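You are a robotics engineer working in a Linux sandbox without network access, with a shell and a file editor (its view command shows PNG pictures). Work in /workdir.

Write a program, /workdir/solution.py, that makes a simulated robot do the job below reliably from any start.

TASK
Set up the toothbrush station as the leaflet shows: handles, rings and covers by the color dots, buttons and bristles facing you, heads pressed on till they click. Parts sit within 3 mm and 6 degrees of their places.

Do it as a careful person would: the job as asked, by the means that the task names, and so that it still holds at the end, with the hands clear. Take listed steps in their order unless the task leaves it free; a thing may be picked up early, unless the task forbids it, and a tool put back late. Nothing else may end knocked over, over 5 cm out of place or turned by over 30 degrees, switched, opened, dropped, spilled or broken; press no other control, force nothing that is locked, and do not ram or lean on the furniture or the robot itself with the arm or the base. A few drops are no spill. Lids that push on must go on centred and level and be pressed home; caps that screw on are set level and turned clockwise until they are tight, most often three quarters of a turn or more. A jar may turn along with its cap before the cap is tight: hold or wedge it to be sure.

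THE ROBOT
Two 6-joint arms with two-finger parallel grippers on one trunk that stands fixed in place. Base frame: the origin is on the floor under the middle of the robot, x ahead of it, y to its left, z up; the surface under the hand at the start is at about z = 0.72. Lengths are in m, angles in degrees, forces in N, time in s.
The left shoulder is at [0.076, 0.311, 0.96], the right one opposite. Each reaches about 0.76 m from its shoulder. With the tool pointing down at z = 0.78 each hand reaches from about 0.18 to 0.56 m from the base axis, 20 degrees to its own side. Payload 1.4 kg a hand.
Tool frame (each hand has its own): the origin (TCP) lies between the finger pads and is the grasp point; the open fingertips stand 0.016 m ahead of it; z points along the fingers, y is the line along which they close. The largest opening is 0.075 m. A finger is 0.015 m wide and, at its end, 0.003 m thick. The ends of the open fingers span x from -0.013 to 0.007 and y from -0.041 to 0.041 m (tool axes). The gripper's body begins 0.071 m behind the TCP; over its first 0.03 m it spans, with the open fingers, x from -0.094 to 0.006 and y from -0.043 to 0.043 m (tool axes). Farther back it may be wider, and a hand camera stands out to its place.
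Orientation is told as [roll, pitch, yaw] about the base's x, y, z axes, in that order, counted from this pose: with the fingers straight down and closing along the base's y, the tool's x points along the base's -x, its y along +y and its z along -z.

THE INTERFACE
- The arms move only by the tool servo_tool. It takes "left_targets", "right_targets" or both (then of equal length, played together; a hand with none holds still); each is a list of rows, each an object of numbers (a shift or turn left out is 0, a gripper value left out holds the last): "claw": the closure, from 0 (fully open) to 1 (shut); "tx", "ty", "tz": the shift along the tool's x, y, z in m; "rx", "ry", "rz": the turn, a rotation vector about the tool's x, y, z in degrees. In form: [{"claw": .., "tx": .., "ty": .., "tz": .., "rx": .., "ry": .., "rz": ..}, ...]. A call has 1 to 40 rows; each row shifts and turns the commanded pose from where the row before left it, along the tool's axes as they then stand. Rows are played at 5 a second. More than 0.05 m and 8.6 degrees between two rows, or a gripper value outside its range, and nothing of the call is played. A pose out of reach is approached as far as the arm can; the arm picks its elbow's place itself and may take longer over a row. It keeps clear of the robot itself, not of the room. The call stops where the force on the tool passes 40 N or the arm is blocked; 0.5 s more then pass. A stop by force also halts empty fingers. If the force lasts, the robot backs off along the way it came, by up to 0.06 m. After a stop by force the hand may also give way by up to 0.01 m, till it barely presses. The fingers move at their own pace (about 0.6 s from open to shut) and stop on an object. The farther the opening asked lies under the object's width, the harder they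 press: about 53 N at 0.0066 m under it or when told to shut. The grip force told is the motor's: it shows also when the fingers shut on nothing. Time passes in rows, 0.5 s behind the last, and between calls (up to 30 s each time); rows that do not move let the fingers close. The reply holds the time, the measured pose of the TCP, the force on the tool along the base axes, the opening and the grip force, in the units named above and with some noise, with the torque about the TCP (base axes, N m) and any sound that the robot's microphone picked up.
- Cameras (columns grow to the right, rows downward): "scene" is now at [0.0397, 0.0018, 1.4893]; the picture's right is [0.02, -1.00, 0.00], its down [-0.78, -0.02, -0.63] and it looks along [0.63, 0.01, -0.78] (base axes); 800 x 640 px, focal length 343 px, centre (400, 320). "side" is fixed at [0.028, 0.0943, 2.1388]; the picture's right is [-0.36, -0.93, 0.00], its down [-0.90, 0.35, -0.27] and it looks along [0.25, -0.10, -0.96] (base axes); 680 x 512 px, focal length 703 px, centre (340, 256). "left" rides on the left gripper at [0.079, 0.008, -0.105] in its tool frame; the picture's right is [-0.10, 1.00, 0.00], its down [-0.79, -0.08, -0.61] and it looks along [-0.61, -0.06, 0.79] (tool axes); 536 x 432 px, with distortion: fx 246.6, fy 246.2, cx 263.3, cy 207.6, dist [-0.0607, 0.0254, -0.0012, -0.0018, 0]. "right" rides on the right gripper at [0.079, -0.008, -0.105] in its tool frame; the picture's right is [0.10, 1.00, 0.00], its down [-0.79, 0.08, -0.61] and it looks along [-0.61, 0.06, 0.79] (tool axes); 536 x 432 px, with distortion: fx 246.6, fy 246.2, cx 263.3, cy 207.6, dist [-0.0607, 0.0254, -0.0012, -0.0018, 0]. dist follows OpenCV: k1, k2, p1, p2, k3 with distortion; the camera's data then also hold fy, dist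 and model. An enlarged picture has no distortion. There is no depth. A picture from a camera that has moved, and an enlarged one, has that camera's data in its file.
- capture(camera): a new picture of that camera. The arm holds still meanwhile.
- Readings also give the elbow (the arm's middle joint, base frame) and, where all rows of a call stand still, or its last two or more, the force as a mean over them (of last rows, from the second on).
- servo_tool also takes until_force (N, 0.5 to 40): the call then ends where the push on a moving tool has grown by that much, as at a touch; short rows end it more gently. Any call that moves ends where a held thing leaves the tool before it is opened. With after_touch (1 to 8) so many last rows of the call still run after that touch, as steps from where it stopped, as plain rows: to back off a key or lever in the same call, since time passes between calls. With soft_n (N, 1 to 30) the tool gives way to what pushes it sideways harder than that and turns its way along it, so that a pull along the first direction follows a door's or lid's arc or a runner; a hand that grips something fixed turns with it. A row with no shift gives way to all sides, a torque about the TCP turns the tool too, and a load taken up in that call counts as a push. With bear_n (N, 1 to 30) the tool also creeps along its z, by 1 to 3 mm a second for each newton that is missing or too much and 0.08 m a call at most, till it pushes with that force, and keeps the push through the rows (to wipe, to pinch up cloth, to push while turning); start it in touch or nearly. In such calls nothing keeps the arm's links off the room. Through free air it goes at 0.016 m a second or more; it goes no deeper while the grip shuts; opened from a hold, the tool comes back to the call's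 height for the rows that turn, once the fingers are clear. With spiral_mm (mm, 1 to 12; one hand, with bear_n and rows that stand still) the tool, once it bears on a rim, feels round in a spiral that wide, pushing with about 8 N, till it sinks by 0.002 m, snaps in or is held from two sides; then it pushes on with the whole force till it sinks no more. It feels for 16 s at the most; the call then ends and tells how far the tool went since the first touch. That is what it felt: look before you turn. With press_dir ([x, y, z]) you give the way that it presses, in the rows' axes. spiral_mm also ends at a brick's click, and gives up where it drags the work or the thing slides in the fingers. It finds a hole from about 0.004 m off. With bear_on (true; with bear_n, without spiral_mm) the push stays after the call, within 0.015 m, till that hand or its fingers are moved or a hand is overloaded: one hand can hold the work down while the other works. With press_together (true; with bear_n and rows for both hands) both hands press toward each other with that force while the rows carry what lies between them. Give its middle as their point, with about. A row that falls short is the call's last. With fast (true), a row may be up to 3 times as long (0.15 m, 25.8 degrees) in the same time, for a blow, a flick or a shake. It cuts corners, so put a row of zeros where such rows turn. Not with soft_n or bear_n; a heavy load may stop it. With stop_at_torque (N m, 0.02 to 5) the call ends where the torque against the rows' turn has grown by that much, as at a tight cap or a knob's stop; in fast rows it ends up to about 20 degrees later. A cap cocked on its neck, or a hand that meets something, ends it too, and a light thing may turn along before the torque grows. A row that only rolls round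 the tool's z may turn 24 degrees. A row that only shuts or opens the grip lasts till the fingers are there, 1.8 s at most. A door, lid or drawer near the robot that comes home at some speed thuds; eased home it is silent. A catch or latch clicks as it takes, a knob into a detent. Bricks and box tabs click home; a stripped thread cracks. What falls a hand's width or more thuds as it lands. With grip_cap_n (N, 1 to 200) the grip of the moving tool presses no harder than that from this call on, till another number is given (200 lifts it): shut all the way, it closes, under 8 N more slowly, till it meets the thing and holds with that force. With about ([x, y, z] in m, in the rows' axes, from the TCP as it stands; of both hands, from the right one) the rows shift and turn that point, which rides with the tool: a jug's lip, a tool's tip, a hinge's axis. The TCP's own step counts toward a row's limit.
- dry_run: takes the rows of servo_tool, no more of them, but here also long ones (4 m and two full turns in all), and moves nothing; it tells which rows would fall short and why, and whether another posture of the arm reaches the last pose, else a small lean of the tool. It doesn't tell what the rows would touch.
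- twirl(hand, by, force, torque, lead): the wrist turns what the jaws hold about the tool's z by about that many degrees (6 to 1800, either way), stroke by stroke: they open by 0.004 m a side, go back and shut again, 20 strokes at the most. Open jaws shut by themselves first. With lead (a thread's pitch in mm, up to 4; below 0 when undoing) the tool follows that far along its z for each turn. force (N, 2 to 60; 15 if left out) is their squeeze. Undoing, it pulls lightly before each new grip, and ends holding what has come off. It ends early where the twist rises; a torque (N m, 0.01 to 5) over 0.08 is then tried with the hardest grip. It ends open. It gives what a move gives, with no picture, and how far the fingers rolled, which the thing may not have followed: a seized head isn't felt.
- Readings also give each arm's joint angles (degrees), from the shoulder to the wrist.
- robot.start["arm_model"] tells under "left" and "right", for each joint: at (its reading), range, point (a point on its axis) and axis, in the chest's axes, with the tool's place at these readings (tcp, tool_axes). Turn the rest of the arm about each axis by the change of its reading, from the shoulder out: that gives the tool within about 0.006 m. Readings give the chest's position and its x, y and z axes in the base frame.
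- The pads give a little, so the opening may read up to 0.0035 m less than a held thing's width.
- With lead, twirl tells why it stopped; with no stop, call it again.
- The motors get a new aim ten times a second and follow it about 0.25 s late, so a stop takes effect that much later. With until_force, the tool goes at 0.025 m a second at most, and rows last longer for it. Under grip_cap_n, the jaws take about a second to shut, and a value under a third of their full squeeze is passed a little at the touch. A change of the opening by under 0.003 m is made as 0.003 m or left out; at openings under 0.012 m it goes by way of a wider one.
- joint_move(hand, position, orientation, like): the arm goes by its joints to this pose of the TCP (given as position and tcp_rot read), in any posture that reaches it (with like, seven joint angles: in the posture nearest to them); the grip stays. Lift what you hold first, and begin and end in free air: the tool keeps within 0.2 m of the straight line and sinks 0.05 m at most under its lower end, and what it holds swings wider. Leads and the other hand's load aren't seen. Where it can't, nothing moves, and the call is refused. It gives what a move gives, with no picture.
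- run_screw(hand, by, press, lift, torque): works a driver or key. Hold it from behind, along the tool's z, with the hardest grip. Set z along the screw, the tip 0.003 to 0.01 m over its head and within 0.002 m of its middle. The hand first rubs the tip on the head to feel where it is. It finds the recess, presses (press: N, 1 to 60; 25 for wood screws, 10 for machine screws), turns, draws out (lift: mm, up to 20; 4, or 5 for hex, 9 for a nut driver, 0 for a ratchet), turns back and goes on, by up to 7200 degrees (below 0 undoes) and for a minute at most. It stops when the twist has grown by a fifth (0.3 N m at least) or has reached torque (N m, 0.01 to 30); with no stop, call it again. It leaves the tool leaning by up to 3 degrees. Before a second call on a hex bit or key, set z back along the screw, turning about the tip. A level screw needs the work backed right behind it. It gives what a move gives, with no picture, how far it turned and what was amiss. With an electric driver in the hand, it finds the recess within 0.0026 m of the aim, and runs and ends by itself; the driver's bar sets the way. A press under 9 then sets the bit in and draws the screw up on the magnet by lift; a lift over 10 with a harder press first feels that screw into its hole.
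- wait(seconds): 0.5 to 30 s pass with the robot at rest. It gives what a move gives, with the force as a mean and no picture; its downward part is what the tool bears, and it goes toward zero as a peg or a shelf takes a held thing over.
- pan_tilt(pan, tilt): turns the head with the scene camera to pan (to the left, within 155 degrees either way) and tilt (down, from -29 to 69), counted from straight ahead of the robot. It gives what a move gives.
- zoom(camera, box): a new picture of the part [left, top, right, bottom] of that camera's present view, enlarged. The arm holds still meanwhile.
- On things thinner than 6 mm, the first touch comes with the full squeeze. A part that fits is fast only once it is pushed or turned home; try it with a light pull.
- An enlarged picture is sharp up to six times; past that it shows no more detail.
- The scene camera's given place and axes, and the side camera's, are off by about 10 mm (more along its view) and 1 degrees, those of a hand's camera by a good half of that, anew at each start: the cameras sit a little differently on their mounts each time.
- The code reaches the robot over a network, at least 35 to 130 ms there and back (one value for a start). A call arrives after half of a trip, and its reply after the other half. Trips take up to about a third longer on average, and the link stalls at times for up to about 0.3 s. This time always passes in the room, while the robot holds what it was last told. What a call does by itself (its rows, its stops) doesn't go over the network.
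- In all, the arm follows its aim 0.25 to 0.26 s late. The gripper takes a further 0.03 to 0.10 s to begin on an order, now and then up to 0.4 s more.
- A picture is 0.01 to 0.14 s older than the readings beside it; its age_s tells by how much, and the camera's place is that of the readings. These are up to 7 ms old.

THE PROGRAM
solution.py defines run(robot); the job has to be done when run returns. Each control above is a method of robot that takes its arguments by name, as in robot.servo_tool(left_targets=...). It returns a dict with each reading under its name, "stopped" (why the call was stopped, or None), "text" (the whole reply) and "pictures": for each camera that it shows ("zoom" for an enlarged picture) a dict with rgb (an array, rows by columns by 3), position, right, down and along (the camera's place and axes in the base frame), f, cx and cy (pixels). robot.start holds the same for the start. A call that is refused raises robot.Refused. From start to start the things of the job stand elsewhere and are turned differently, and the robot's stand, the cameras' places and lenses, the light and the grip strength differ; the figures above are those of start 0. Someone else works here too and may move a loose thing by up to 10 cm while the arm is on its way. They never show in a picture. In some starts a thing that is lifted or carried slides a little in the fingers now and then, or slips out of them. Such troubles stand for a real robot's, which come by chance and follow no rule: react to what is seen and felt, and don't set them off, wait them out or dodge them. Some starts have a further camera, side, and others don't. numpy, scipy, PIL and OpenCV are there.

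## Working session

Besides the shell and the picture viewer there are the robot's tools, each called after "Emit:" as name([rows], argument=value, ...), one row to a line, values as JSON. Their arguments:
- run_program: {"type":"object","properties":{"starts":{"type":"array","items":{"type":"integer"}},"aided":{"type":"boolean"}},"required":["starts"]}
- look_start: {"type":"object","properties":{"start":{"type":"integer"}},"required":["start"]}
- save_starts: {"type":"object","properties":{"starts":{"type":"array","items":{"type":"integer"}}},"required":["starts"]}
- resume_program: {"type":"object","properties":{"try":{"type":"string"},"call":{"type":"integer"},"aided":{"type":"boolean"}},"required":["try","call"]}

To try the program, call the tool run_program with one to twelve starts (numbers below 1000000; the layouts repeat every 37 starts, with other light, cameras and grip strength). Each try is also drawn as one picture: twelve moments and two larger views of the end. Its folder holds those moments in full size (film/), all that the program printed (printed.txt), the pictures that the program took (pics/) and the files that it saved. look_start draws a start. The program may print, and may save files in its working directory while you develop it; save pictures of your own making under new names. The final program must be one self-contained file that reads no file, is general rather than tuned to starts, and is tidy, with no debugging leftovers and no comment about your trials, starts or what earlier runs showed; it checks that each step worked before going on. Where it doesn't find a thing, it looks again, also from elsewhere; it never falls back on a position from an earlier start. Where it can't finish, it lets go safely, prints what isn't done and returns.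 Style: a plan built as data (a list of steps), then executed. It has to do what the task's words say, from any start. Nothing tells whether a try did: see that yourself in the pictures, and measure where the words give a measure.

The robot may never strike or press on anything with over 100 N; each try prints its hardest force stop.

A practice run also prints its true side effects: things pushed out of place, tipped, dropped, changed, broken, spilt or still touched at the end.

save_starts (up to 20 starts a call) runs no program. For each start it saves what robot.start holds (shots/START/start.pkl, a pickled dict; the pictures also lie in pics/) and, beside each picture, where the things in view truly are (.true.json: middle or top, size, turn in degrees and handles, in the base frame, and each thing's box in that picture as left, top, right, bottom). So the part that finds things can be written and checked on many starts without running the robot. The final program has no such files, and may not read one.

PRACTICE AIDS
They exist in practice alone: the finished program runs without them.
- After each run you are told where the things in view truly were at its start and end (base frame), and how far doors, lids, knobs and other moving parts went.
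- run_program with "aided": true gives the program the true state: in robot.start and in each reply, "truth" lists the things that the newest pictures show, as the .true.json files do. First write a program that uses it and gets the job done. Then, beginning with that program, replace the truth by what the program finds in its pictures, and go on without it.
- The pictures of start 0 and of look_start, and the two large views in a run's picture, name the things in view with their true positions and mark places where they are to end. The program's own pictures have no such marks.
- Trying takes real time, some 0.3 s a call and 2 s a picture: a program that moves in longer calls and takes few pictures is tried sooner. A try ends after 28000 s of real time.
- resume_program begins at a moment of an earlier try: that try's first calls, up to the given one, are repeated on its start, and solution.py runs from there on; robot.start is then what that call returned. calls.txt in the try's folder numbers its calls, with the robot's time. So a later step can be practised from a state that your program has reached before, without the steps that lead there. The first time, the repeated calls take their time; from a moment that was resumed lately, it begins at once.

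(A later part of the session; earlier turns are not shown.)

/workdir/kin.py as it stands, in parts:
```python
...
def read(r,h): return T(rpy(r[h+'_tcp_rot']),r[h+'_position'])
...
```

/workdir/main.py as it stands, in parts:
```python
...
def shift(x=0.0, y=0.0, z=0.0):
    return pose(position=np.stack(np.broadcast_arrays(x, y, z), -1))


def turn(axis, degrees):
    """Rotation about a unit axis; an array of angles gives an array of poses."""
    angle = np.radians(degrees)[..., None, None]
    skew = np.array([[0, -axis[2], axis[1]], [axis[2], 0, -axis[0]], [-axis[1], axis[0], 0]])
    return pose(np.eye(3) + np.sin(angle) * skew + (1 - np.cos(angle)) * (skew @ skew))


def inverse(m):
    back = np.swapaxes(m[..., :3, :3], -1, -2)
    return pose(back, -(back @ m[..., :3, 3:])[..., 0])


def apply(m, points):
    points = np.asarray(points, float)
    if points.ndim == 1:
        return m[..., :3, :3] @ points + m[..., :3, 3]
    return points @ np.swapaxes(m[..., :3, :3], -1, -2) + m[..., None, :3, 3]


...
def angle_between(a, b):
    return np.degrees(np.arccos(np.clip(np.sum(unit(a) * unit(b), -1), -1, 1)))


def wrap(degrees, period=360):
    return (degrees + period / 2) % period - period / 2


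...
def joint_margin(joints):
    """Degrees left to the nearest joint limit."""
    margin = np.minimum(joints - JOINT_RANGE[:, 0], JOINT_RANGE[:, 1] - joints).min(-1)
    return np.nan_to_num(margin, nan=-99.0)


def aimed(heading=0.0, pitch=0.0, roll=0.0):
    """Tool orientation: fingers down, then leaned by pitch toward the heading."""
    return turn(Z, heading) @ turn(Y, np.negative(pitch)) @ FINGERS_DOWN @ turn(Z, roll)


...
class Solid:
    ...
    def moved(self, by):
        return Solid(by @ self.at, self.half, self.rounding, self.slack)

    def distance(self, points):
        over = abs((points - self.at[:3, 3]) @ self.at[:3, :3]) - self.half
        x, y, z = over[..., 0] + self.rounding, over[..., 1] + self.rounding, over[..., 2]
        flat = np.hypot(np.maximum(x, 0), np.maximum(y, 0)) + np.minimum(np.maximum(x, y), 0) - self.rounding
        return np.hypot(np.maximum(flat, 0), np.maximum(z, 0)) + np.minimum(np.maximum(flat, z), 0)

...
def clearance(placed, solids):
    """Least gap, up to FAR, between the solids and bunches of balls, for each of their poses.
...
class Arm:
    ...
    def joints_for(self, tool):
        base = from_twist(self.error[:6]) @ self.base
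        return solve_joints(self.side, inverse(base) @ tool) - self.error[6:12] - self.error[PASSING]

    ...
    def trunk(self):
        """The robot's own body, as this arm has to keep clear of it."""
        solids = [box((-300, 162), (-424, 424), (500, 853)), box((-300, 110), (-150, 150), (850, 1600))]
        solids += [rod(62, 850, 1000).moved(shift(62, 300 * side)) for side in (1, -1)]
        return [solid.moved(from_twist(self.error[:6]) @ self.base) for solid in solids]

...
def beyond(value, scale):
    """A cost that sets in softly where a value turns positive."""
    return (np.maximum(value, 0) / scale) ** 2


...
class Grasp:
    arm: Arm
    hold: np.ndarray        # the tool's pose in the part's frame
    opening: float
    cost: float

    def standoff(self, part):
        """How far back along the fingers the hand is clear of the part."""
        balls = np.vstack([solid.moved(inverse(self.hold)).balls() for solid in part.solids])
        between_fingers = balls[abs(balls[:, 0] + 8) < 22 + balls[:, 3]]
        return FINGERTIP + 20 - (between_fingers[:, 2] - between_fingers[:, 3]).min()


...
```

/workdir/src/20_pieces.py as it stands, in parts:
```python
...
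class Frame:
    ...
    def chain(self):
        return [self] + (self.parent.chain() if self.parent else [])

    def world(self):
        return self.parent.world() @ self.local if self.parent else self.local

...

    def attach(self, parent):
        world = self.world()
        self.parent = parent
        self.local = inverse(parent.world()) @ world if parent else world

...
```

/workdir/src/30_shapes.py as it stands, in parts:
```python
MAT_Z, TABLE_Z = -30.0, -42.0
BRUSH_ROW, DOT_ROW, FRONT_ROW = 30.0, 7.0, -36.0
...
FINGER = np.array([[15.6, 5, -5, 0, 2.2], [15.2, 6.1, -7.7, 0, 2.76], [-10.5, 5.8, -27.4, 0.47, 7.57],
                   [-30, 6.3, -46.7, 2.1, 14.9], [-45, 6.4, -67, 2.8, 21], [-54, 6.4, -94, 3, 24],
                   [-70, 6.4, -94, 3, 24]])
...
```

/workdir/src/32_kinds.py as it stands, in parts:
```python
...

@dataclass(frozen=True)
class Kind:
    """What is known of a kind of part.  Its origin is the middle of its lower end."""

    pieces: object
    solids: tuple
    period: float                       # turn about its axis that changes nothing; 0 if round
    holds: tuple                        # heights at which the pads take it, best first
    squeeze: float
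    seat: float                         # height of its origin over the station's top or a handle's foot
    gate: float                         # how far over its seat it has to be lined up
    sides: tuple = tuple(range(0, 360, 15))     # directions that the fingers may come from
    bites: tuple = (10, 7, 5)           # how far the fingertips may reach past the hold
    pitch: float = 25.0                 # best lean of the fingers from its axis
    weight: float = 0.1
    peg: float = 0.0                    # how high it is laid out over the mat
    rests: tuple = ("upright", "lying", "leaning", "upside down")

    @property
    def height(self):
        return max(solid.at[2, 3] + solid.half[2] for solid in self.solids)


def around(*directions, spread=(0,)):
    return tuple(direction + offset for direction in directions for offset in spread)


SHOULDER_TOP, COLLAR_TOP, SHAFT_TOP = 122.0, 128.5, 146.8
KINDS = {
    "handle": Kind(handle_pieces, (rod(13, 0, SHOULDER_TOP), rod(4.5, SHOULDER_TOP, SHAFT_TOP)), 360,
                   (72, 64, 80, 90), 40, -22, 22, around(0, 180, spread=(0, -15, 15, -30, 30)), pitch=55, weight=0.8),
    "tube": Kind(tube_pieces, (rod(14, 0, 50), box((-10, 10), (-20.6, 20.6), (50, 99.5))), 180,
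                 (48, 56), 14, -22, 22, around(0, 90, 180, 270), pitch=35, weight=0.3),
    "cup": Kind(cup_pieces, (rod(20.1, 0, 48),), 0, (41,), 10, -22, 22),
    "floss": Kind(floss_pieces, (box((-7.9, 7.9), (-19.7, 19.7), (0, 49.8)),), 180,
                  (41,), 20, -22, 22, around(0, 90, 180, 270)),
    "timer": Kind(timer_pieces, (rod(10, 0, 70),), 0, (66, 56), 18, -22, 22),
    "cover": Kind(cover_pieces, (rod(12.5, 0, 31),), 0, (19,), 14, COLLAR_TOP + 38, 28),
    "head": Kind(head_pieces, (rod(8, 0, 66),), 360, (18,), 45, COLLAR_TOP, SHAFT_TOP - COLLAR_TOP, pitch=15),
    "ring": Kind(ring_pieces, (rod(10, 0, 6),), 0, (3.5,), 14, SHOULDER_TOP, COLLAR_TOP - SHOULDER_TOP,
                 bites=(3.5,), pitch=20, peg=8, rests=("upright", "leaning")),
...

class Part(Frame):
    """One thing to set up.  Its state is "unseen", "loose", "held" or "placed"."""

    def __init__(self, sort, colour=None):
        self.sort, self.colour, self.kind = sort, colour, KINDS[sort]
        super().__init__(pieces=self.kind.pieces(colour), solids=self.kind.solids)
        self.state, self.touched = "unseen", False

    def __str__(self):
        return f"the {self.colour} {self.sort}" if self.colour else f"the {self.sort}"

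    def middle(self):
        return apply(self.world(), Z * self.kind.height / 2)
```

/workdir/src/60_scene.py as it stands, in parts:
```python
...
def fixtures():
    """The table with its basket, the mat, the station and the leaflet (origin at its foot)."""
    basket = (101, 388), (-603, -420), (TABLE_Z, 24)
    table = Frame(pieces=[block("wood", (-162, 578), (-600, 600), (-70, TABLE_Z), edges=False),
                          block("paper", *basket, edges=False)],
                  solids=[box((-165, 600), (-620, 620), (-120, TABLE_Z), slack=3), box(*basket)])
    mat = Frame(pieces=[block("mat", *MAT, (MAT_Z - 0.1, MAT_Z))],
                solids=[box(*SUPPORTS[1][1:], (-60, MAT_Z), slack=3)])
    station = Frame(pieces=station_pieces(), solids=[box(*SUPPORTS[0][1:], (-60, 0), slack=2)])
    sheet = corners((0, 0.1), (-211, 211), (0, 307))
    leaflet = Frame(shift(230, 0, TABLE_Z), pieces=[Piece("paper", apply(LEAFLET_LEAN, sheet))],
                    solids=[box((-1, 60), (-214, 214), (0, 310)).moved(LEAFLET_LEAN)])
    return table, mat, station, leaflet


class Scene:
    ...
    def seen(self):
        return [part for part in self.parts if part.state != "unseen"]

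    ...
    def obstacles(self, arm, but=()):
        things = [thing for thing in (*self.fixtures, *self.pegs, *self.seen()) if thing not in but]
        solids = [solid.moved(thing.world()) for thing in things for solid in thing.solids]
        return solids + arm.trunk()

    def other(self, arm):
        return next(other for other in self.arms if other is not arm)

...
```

```bash
cd /workdir && cp -r src tmp/src_016 && python - <<'E'
p='src/32_kinds.py'; s=open(p).read()
a=s.index('@dataclass(frozen=True)'); b=s.index('class Part(Frame)')
s=s[:a]+'''@dataclass(frozen=True)
class Kind:
    """What is known of a kind of part.  Its origin is the middle of its lower end."""

    pieces: object
    solids: tuple
    period: float                       # turn about its axis that changes nothing; 0 if round
    holds: tuple                        # heights at which the pads take it, best first
    squeeze: float
    seat: float = -HOLE_DEPTH           # height of its origin over the station's top or a handle's foot
    gate: float = HOLE_DEPTH            # how far over its seat it has to be lined up
    play: float = 0.6                   # how well it has to be lined up there
    flats: float = 15.0                 # angle between the directions that the fingers may close along
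    bites: tuple = (10, 7, 5)           # how far the fingertips may reach past the hold
    pitch: float = 25.0                 # best lean of the fingers from its axis
    weight: float = 0.1
    peg: float = 0.0                    # how high it is laid out over the mat
    rests: tuple = ("upright", "lying", "leaning", "upside down")

    @property
    def height(self):
        return max(solid.at[2, 3] + solid.half[2] for solid in self.solids)


SHOULDER_TOP, COLLAR_TOP, SHAFT_TOP = 122.0, 128.5, 146.8
BUTTONS = (58, 95)
KINDS = {
    "handle": Kind(handle_pieces, (rod(13, 0, SHOULDER_TOP), rod(4.5, SHOULDER_TOP, SHAFT_TOP)), 360,
                   (68, 76, 60, 52, 44, 108), 40, pitch=55, weight=0.8),
    "tube": Kind(tube_pieces, (rod(14, 0, 40), box((-11, 11), (-18, 18), (40, 66), 8), box((-7, 7), (-20.6, 20.6), (66, 99.5))),
                 180, (48, 56), 14, flats=90, pitch=35, weight=0.3),
    "cup": Kind(cup_pieces, (rod(20.1, 0, 48),), 0, (41,), 10, play=0.5),
    "floss": Kind(floss_pieces, (box((-7.9, 7.9), (-19.7, 19.7), (0, 49.8)),), 180, (41,), 20, play=0.45, flats=90),
    "timer": Kind(timer_pieces, (rod(10, 0, 70),), 0, (66, 56), 18),
    "cover": Kind(cover_pieces, (rod(12.5, 0, 31),), 0, (19,), 14, COLLAR_TOP + 38, 28, play=0.8),
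    "head": Kind(head_pieces, (rod(8, 0, 66),), 360, (18,), 45, COLLAR_TOP, SHAFT_TOP - COLLAR_TOP, pitch=5),
    "ring": Kind(ring_pieces, (rod(10, 0, 6),), 0, (3.5,), 14, SHOULDER_TOP, COLLAR_TOP - SHOULDER_TOP,
                 bites=(3.5, 2), pitch=20, peg=8, rests=("upright", "leaning")),
}


'''+s[b:]
s=s.replace('''    def middle(self):
        return apply(self.world(), Z * self.kind.height / 2)
''','''    def middle(self):
        return apply(self.world(), Z * self.kind.height / 2)

    def lose(self):
        self.attach(None)
        self.state = "unseen"

    def movable(self):
        """Whether it may be set aside: what still waits on its peg or rails had better stay there."""
        return self.state == "loose" and (self.touched or self.sort not in ("handle", "ring", "head"))
''')
open(p,'w').write(s)
p='src/30_shapes.py'; s=open(p).read()
s=s.replace("MAT_Z, TABLE_Z = -30.0, -42.0","MAT_Z, TABLE_Z, HOLE_DEPTH = -30.0, -42.0, 22.0")
open(p,'w').write(s)
E
cat > src/70_grasps.py <<'E'
# ---------------------------------------------------------------- choosing grasps

PITCHES = np.r_[-170:50:10, 50:90:5, 90:181:10]
AROUND = np.arange(0, 360, 15)
FINGERTIP = FINGER[0, 0]
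SPARE_OPENING = 14.0
LIFT, HOVER = 36.0, 14.0
DETOUR = 16.0           # the cost of putting something down and taking it again
STEEPEST_PRESS = 36.0
SPOTS = [(x, y * side) for y in (462, 540) for x in (0, -75, 75) for side in (1, -1)]


def beyond(value, scale):
    """A cost that sets in softly where a value turns positive."""
    return (np.maximum(value, 0) / scale) ** 2


@dataclass
class Place:
    """Where a part can be put: its "home" in a hole or on a stack of parts, or aside on the table."""

    local: np.ndarray
    stack: tuple = ()
    manner: str = "home"        # else "upright" or "lying"

    def host(self):
        return self.stack[0] if self.stack else None

    def pose(self):
        return self.host().world() @ self.local if self.stack else self.local

    def frames(self, kind):
        """The ways to turn a part there."""
        if self.manner != "lying":
            return self.pose() @ turn(Z, AROUND)
        lying = turn(Z, AROUND - AROUND % 30) @ turn(Y, 90) @ turn(Z, 12 * AROUND)
        return shift(z=kind.solids[0].half[0]) @ self.pose() @ lying @ shift(z=-kind.height / 2)

    def detours(self, part, sides):
        """The cost of what is left to do, for each side that the part is held from and each frame."""
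        if self.manner == "lying":
            return 2 * DETOUR + abs(wrap(AROUND)) / 15 + np.zeros((len(sides), 1))
        off = abs(wrap(AROUND - sides[:, None], part.kind.period or 15))
        if self.manner == "upright":
            return np.full(off.shape, DETOUR + 2 + 12 * (part.sort == "head"))
        return np.where(off < 1, 0, np.inf if part.sort == "floss" else DETOUR + off / 20)


@dataclass
class Grasp:
    arm: Arm
    hold: np.ndarray        # the tool's pose in the part's frame
    opening: float
    cost: float
    tools: np.ndarray       # poses that the hand goes through, taking the part and putting it


def spots_for(scene, part):
    """Free places on the table."""
    others = [solid.moved(thing.world()) for thing in scene.seen() if thing is not part for solid in thing.solids]
    others += scene.table.solids[1:]
    spots = [shift(x, y, TABLE_Z) for x, y in SPOTS]
    spots = [spot for spot in spots if min(solid.distance(apply(spot, 15 * Z)) for solid in others) > 45]
    return [Place(spot, (), manner) for spot in spots for manner in ("upright", "lying")[:1 + (part.sort != "ring")]]


def standoff(part, hold):
    """How far back along the fingers the hand is clear of the part."""
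    balls = np.vstack([solid.moved(inverse(hold)).balls() for solid in part.solids])
    between_fingers = balls[abs(balls[:, 0] + 8) < 22 + balls[:, 3]]
    return FINGERTIP + 20 - (between_fingers[:, 2] - between_fingers[:, 3]).min(initial=0)


def manners_for(part, arm):
    """Tool poses on a part from one side, their costs for each side, and the opening for each side."""
    kind = part.kind
    pitch, height, bite = np.array(list(product(PITCHES, kind.holds, kind.bites)), float).T
    manners = shift(z=height) @ aimed(0, pitch) @ shift(x=3, z=bite - FINGERTIP)
    costs = 0.06 * abs(height - kind.holds[0]) + 0.4 * (kind.bites[0] - bite)
    costs[clearance([(manners, arm.link_bunches[6])], kind.solids) < 5] = np.inf
    costs = costs[:, None] + np.where(AROUND % kind.flats == 0, 0, np.inf)
    if part.sort == "handle":
        costs[np.outer((BUTTONS[0] < height) & (height < BUTTONS[1]), abs(wrap(AROUND, 180)) > 45)] = np.inf
    widths = np.ptp(turn(Z, AROUND)[:, :3, 1] @ np.vstack([piece.points for piece in part.pieces]).T, axis=1)
    return manners, costs, widths + SPARE_OPENING


def pitch_of(holds):
    return np.degrees(np.arctan2(-holds[..., 2, 0], -holds[..., 2, 2]))


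def setting_costs(arm, part, holds):
    """How badly each hold suits setting the part in: its foot has to show, and a head be pressed."""
    eye, foot = (holds @ arm.camera.local)[..., :3, 3], inverse(holds @ arm.camera.local)[..., :3, 3]
    costs = (((pitch_of(holds) - part.kind.pitch) / 25) ** 2).clip(0, 6)
    costs += beyond(angle_between(foot, Z) - 28, 5) + beyond(35 - angle_between(eye, Z), 4)
    return costs + DETOUR * (part.sort == "head") * (angle_between(holds[..., :3, 2], -Z) > STEEPEST_PRESS)


def posture_costs(arm, tools):
    joints = arm.joints_for(tools)
    margin = joint_margin(joints)
    costs = beyond(22 - margin, 9) + beyond(62 - joints[..., 2], 6) + (joints[..., 4:] - (90, 0)) ** 2 @ (1e-4, 1e-4)
    return joints, np.where(margin > 4, costs, np.inf)


def taking(tools):
    return [tools, tools @ shift(z=-25), tools @ shift(z=-60), shift(z=LIFT) @ tools]


def putting(part, tools):
    return [tools, tools @ shift(z=-25), tools @ shift(z=-50), shift(z=part.kind.gate + HOVER) @ tools]


def passage_costs(arm, passage, tools, openings, obstacles, costs=0.0):
    """Adds to the costs what it costs to have the hand at each of the tool poses, and to come and go."""
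    costs = costs + np.where(tools[..., 2, 2] < 0.3, 0.0, np.inf)
    open_ = np.isfinite(costs)
    openings = np.broadcast_to(openings, costs.shape)[open_]
    postures, own = zip(*(posture_costs(arm, way) for way in passage(tools[open_])))
    own = own[0] + 0.2 * sum(own[1:])
    for joints in postures:
        live = np.isfinite(own)
        if live.any():
            gaps = arm.gaps(joints[live], obstacles, openings[live])
            own[live] += np.where(gaps > 4, (12 / np.maximum(gaps, 4)) ** 2, np.inf)
    costs[open_] += own
    return costs


def choose_grasp(scene, part, places, ignored=()):
    """The best way to take a part, for putting it in one of the places."""
    best = Grasp(None, None, 0, np.inf, None)
    for arm in scene.arms:
        manners, costs, openings = manners_for(part, arm)
        holds = turn(Z, AROUND) @ manners[:, None]
        picking = passage_costs(arm, taking, part.world() @ holds, openings, scene.obstacles(arm, [*part.chain(), *ignored]), costs)
        for place in places:
            before = picking[:, :, None] + place.detours(part, AROUND)
            if place.manner == "home":
                before += setting_costs(arm, part, manners)[:, None, None]
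            sides, costs = before.argmin(1), before.min(1)
            tools = place.frames(part.kind) @ manners[:, None]
            costs = passage_costs(arm, partial(putting, part), tools, openings[sides],
                                  scene.obstacles(arm, [part, *place.stack, *ignored]), np.where(costs < best.cost, costs, np.inf))
            manner, frame = np.unravel_index(np.argmin(costs), costs.shape)
            if costs[manner, frame] < best.cost:
                hold, side = holds[manner, sides[manner, frame]], sides[manner, frame]
                passed = np.array(taking(part.world() @ hold) + putting(part, tools[manner, frame]))
                best = Grasp(arm, hold, openings[side], costs[manner, frame], passed)
    return best


def choose_put(scene, arm, part, places):
    """The best place for the part in the hand, and the part's pose relative to that place."""
    hold, options = inverse(part.local), []
    side = np.degrees(np.arctan2(-hold[0, 1], hold[1, 1]))
    for place in places:
        poses = place.frames(part.kind) @ turn(Z, -side * (place.manner == "lying"))
        costs = place.detours(part, np.zeros(1))[0] + (place.manner == "home") * setting_costs(arm, part, hold)
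        costs = passage_costs(arm, partial(putting, part), poses @ hold, arm.opening + SPARE_OPENING,
                              scene.obstacles(arm, [part, *place.stack]), costs)
        options.append((costs.min(), place, inverse(place.pose()) @ poses[np.argmin(costs)]))
    return min(options, key=lambda option: option[0])


def find_blocker(scene, part, places, grasp, spared):
    """A loose part that had better be moved out of the way first, if there is one."""
    movable = [other for other in scene.parts if other.movable() and other is not part and other not in spared]
    if grasp.cost < DETOUR or not movable:
        return None
    freed = choose_grasp(scene, part, places, movable)
    if freed.cost + DETOUR * 0.6 >= grasp.cost:
        return None
    joints = freed.arm.joints_for(freed.tools)
    return min(movable, key=lambda other: freed.arm.gaps(joints, other.placed_solids(), freed.opening).min())


E
python - <<'E'
p='/workdir/src/20_pieces.py'; s=open(p).read()
s=s.replace('''    def attach(self, parent):''','''    def placed_solids(self):
        return [solid.moved(self.world()) for solid in self.solids]

    def attach(self, parent):''')
open(p,'w').write(s)
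p='/workdir/src/70_grasps.py'; s=open(p).read()
s=s.replace("[solid.moved(thing.world()) for thing in scene.seen() if thing is not part for solid in thing.solids]","[solid for thing in scene.seen() if thing is not part for solid in thing.placed_solids()]")
open(p,'w').write(s)
p='/workdir/src/60_scene.py'; s=open(p).read()
s=s.replace('''        things = [thing for thing in (*self.fixtures, *self.pegs, *self.seen()) if thing not in but]
        solids = [solid.moved(thing.world()) for thing in things for solid in thing.solids]
        return solids + arm.trunk()
''','''        things = [thing for thing in (*self.fixtures, *self.pegs, *self.seen()) if thing not in but]
        return [solid for thing in things for solid in thing.placed_solids()] + arm.trunk()
''')
s=s.replace("(-120, TABLE_Z), slack=3)","(-120, TABLE_Z), slack=4)").replace("(-60, MAT_Z), slack=3)","(-60, MAT_Z), slack=4)").replace("(-60, 0), slack=2)","(-60, 0), slack=3)")
open(p,'w').write(s)
E
sed -n 1,30p tmp/sv.py; ls runs/016_start0/pics | head -5; du -sh runs/016_start0; df -h /workdir | tail -1
```

```text
from d9 import *
from c9 import Stub
import json,glob,sys
def truth(s):
    T={}
    for f in glob.glob(f'/workdir/shots/{s}/pics/*.true.json'):
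        for t in json.load(open(f))['things']: T[t['name']]=t
    return T
class R(Stub):
    def __init__(s,L): Stub.__init__(s,L); s.P={k:[pic(e) for e in L if kind(e)==k] for k in('scene','tile','st')}; s.z=[s.P['scene'][0],s.P['st'][0]]+s.P['tile'][:2]
    def capture(s,camera): return {'pictures':{camera:s.P['scene'][0] if camera=='scene' else s.start['pictures'][camera]}}
    def zoom(s,camera,box): return {'pictures':{'zoom':s.z.pop(0)}}
    def pan_tilt(s,**k): pass
    def wait(s,**k): pass
ims=[]
import os
if os.environ.get("V"): m.note=lambda p,*a:print("\n   ",p,*[x if isinstance(x,str) else round(float(x),2) for x in a],end=" ") if any(w in str(p) for w in os.environ["V"].split(",")) else None
for s in map(int,sys.argv[1:]) if len(sys.argv)>1 else STARTS:
    L=L9(s); O=L[0]['O']+(2.5,-.5,-4); r=R(L); S=Scene(r); last=[e for e in L if kind(e)=='head'][0]['reply']
    for a in S.arms: a.absorb(last)
    t=time.process_time(); ok=S.find_station(); t1=time.process_time()
    print('==',s,ok,'base err',to_twist(S.base@shift(*O)).round(1),S.dots,'leaflet',to_twist(S.leaflet.local).round(0),S.gains['scene'])
    V=[S.picture('scene',h) for h in MAT_HALVES]; S.survey(V); print('t %.1f %.1f'%(t1-t,time.process_time()-t1),end=' '); T=truth(s)
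    for p in S.parts:
        if p.state=='unseen': print('MISSING',p,end='; '); continue
        if p.sort=='head': print('head',to_twist(p.local)[[0,1,5]].round(0),end='; '); continue
        t=[t for n,t in T.items() if (p.sort in n or p.sort=='floss' and 'case' in n) and (p.colour or '') in n][0]
        d=p.middle()-(np.array(t['centre'])*1e3-O); tilt=angle_between(p.local[:3,2],Z); yaw=np.degrees(np.arctan2(p.local[1,0],p.local[0,0]))
        dy=wrap(yaw-t['yaw']-90,180) if p.sort in('tube','floss') else angle_between(p.local[:3,0],-Z) if p.sort=='handle' else 0
        if norm(d)>3 or abs(tilt-t['tilt'])>3 or abs(dy)>4: print('OFF',p,d.round(1),round(tilt),t['tilt'],round(dy),end='; ')
290_zoom.json
290_zoom.png
295_zoom.json
295_zoom.png
298_zoom.json
68M	runs/016_start0
/dev/vda        252G  3.1G   79G   4% /
```

```bash
cd /workdir && ls -la . src tmp | head -120 && wc -l src/*.py
```

```text
.:
total 184
drwxr-xr-x  9 agent agent  4096 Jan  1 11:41 .
drwxr-xr-x 22 root  root   4096 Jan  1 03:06 ..
drwxr-xr-x  2 agent agent  4096 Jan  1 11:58 __pycache__
-rw-r--r--  1 agent agent   173 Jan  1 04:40 build.py
-rw-r--r--  1 agent agent  2237 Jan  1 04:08 cal0.py
-rw-r--r--  1 agent agent  3099 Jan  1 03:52 dev.py
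-rw-r--r--  1 agent agent  4666 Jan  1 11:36 devrun.py
-rw-r--r--  1 agent agent  1438 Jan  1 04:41 dv.py
-rw-r--r--  1 agent agent  2917 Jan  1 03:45 kin.py
-rw-r--r--  1 agent agent   699 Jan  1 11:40 lg.py
-rw-r--r--  1 agent agent   577 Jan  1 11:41 lk.py
-rw-r--r--  1 agent agent 86598 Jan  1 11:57 main.py
drwxr-xr-x  2 agent agent  4096 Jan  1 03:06 pics
-rw-r--r--  1 agent agent   738 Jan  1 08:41 rec.py
drwxr-xr-x 27 agent agent  4096 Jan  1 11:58 runs
drwxr-xr-x 14 agent agent  4096 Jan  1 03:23 shots
-rw-r--r--  1 agent agent   416 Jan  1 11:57 solution.py
drwxr-xr-x  2 agent agent  4096 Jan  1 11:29 src
drwxr-xr-x  3 agent agent  4096 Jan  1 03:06 start0
drwxr-xr-x  3 agent agent  4096 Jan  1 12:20 tmp
-rw-r--r--  1 agent agent   593 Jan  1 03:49 tools.py
-rw-r--r--  1 agent agent  4758 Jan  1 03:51 vis.py

src:
total 124
drwxr-xr-x 2 agent agent  4096 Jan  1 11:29 .
drwxr-xr-x 9 agent agent  4096 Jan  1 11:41 ..
-rw-r--r-- 1 agent agent  5503 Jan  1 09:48 10_geometry.py
-rw-r--r-- 1 agent agent  4377 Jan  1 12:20 20_pieces.py
-rw-r--r-- 1 agent agent  3483 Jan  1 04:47 25_solids.py
-rw-r--r-- 1 agent agent  5309 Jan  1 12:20 30_shapes.py
-rw-r--r-- 1 agent agent  3242 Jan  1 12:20 32_kinds.py
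-rw-r--r-- 1 agent agent  2190 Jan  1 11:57 35_colour.py
-rw-r--r-- 1 agent agent 10928 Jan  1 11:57 40_fitting.py
-rw-r--r-- 1 agent agent  3820 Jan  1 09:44 45_seeking.py
-rw-r--r-- 1 agent agent 13386 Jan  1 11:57 50_arm.py
-rw-r--r-- 1 agent agent  3030 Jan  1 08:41 55_routes.py
-rw-r--r-- 1 agent agent 15439 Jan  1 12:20 60_scene.py
-rw-r--r-- 1 agent agent  8445 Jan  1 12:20 70_grasps.py
-rw-r--r-- 1 agent agent 11133 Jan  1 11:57 80_job.py
-rw-r--r-- 1 agent agent   422 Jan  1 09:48 90_plan.py

tmp:
total 23376
drwxr-xr-x 3 agent agent    4096 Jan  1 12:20 .
drwxr-xr-x 9 agent agent    4096 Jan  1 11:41 ..
-rw-r--r-- 1 agent agent 2261451 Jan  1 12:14 a.png
-rw-r--r-- 1 agent agent     839 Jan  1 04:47 a.py
-rw-r--r-- 1 agent agent 1505040 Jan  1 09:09 b.png
-rw-r--r-- 1 agent agent     662 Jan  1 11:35 b13.py
-rw-r--r-- 1 agent agent 2917767 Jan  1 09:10 c9.pkl
-rw-r--r-- 1 agent agent    3305 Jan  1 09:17 c9.py
-rw-r--r-- 1 agent agent   20159 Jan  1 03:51 cams4.pkl
-rw-r--r-- 1 agent agent 2610742 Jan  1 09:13 col9.pkl
-rw-r--r-- 1 agent agent    1838 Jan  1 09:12 col9.py
-rw-r--r-- 1 agent agent    1463 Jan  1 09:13 col9b.py
-rw-r--r-- 1 agent agent     395 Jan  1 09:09 d9.py
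-rw-r--r-- 1 agent agent     826 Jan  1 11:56 dat.py
-rw-r--r-- 1 agent agent    1875 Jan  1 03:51 err1.py
-rw-r--r-- 1 agent agent     650 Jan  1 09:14 f9.py
-rw-r--r-- 1 agent agent    1369 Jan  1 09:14 f9b.py
-rw-r--r-- 1 agent agent    2275 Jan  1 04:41 fit1.py
-rw-r--r-- 1 agent agent    1897 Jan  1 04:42 fit2.py
-rw-r--r-- 1 agent agent    2076 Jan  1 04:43 fit3.py
-rw-r--r-- 1 agent agent    1591 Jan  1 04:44 fit4.py
-rw-r--r-- 1 agent agent     929 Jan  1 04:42 fitbase.py
-rw-r--r-- 1 agent agent    1088 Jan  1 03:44 fitkin.py
-rw-r--r-- 1 agent agent     685 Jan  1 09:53 g11.py
-rw-r--r-- 1 agent agent    1291 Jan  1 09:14 gain9.pkl
-rw-r--r-- 1 agent agent 2716688 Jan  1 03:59 grip0.npy
-rw-r--r-- 1 agent agent 2716688 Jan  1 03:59 grip1.npy
-rw-r--r-- 1 agent agent    2661 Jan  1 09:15 h9.py
-rw-r--r-- 1 agent agent    5399 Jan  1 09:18 h9b.py
-rw-r--r-- 1 agent agent    1823 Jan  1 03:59 hull.py
-rw-r--r-- 1 agent agent    2316 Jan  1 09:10 k9.py
-rw-r--r-- 1 agent agent    2051 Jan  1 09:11 k9b.py
-rw-r--r-- 1 agent agent     695 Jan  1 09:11 k9c.py
-rw-r--r-- 1 agent agent    1140 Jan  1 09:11 k9d.py
-rw-r--r-- 1 agent agent    1269 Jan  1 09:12 k9e.py
-rw-r--r-- 1 agent agent    1302 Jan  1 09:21 ks.py
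-rw-r--r-- 1 agent agent    1347 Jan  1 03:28 layouts.py
-rw-r--r-- 1 agent agent 2880868 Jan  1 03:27 leaf.png
-rw-r--r-- 1 agent agent    2789 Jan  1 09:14 mount9.pkl
-rw-r--r-- 1 agent agent     991 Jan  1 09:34 n10.py
-rw-r--r-- 1 agent agent    1279 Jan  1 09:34 n10b.py
-rw-r--r-- 1 agent agent    1132 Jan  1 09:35 n10c.py
-rw-r--r-- 1 agent agent  334804 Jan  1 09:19 p9.pkl
-rw-r--r-- 1 agent agent     445 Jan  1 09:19 p9.py
-rw-r--r-- 1 agent agent    1405 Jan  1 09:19 p9b.py
-rw-r--r-- 1 agent agent     996 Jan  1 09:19 p9c.py
-rw-r--r-- 1 agent agent     850 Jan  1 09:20 p9d.py
-rw-r--r-- 1 agent agent 2355059 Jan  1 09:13 parts9.pkl
-rw-r--r-- 1 agent agent    1174 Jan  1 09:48 pl.py
-rw-r--r-- 1 agent agent     683 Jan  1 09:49 pl2.py
-rw-r--r-- 1 agent agent    1552 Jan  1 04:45 plot.py
-rw-r--r-- 1 agent agent    1681 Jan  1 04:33 rect.py
-rw-r--r-- 1 agent agent    1453 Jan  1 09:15 s9.py
-rw-r--r-- 1 agent agent    1498 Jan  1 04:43 scen.py
-rw-r--r-- 1 agent agent    1489 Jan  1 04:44 scen2.py
-rw-r--r-- 1 agent agent    2962 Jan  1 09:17 shapefit.py
-rw-r--r-- 1 agent agent    4387 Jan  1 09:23 sol009.py
drwxr-xr-x 2 agent agent    4096 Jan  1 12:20 src_016
-rw-r--r-- 1 agent agent     681 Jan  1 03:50 st1.py
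-rw-r--r-- 1 agent agent    1218 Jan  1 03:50 st2.py
-rw-r--r-- 1 agent agent     616 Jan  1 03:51 st3.py
-rw-r--r-- 1 agent agent 3364929 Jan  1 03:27 starts.png
-rw-r--r-- 1 agent agent    2393 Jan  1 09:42 sv.py
-rw-r--r-- 1 agent agent     639 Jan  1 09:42 sv2.py
-rw-r--r-- 1 agent agent     126 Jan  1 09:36 v1.py
  157 src/10_geometry.py
  106 src/20_pieces.py
   78 src/25_solids.py
  114 src/30_shapes.py
   66 src/32_kinds.py
   42 src/35_colour.py
  211 src/40_fitting.py
   72 src/45_seeking.py
  258 src/50_arm.py
   69 src/55_routes.py
  284 src/60_scene.py
  178 src/70_grasps.py
  240 src/80_job.py
   17 src/90_plan.py
 1892 total
```

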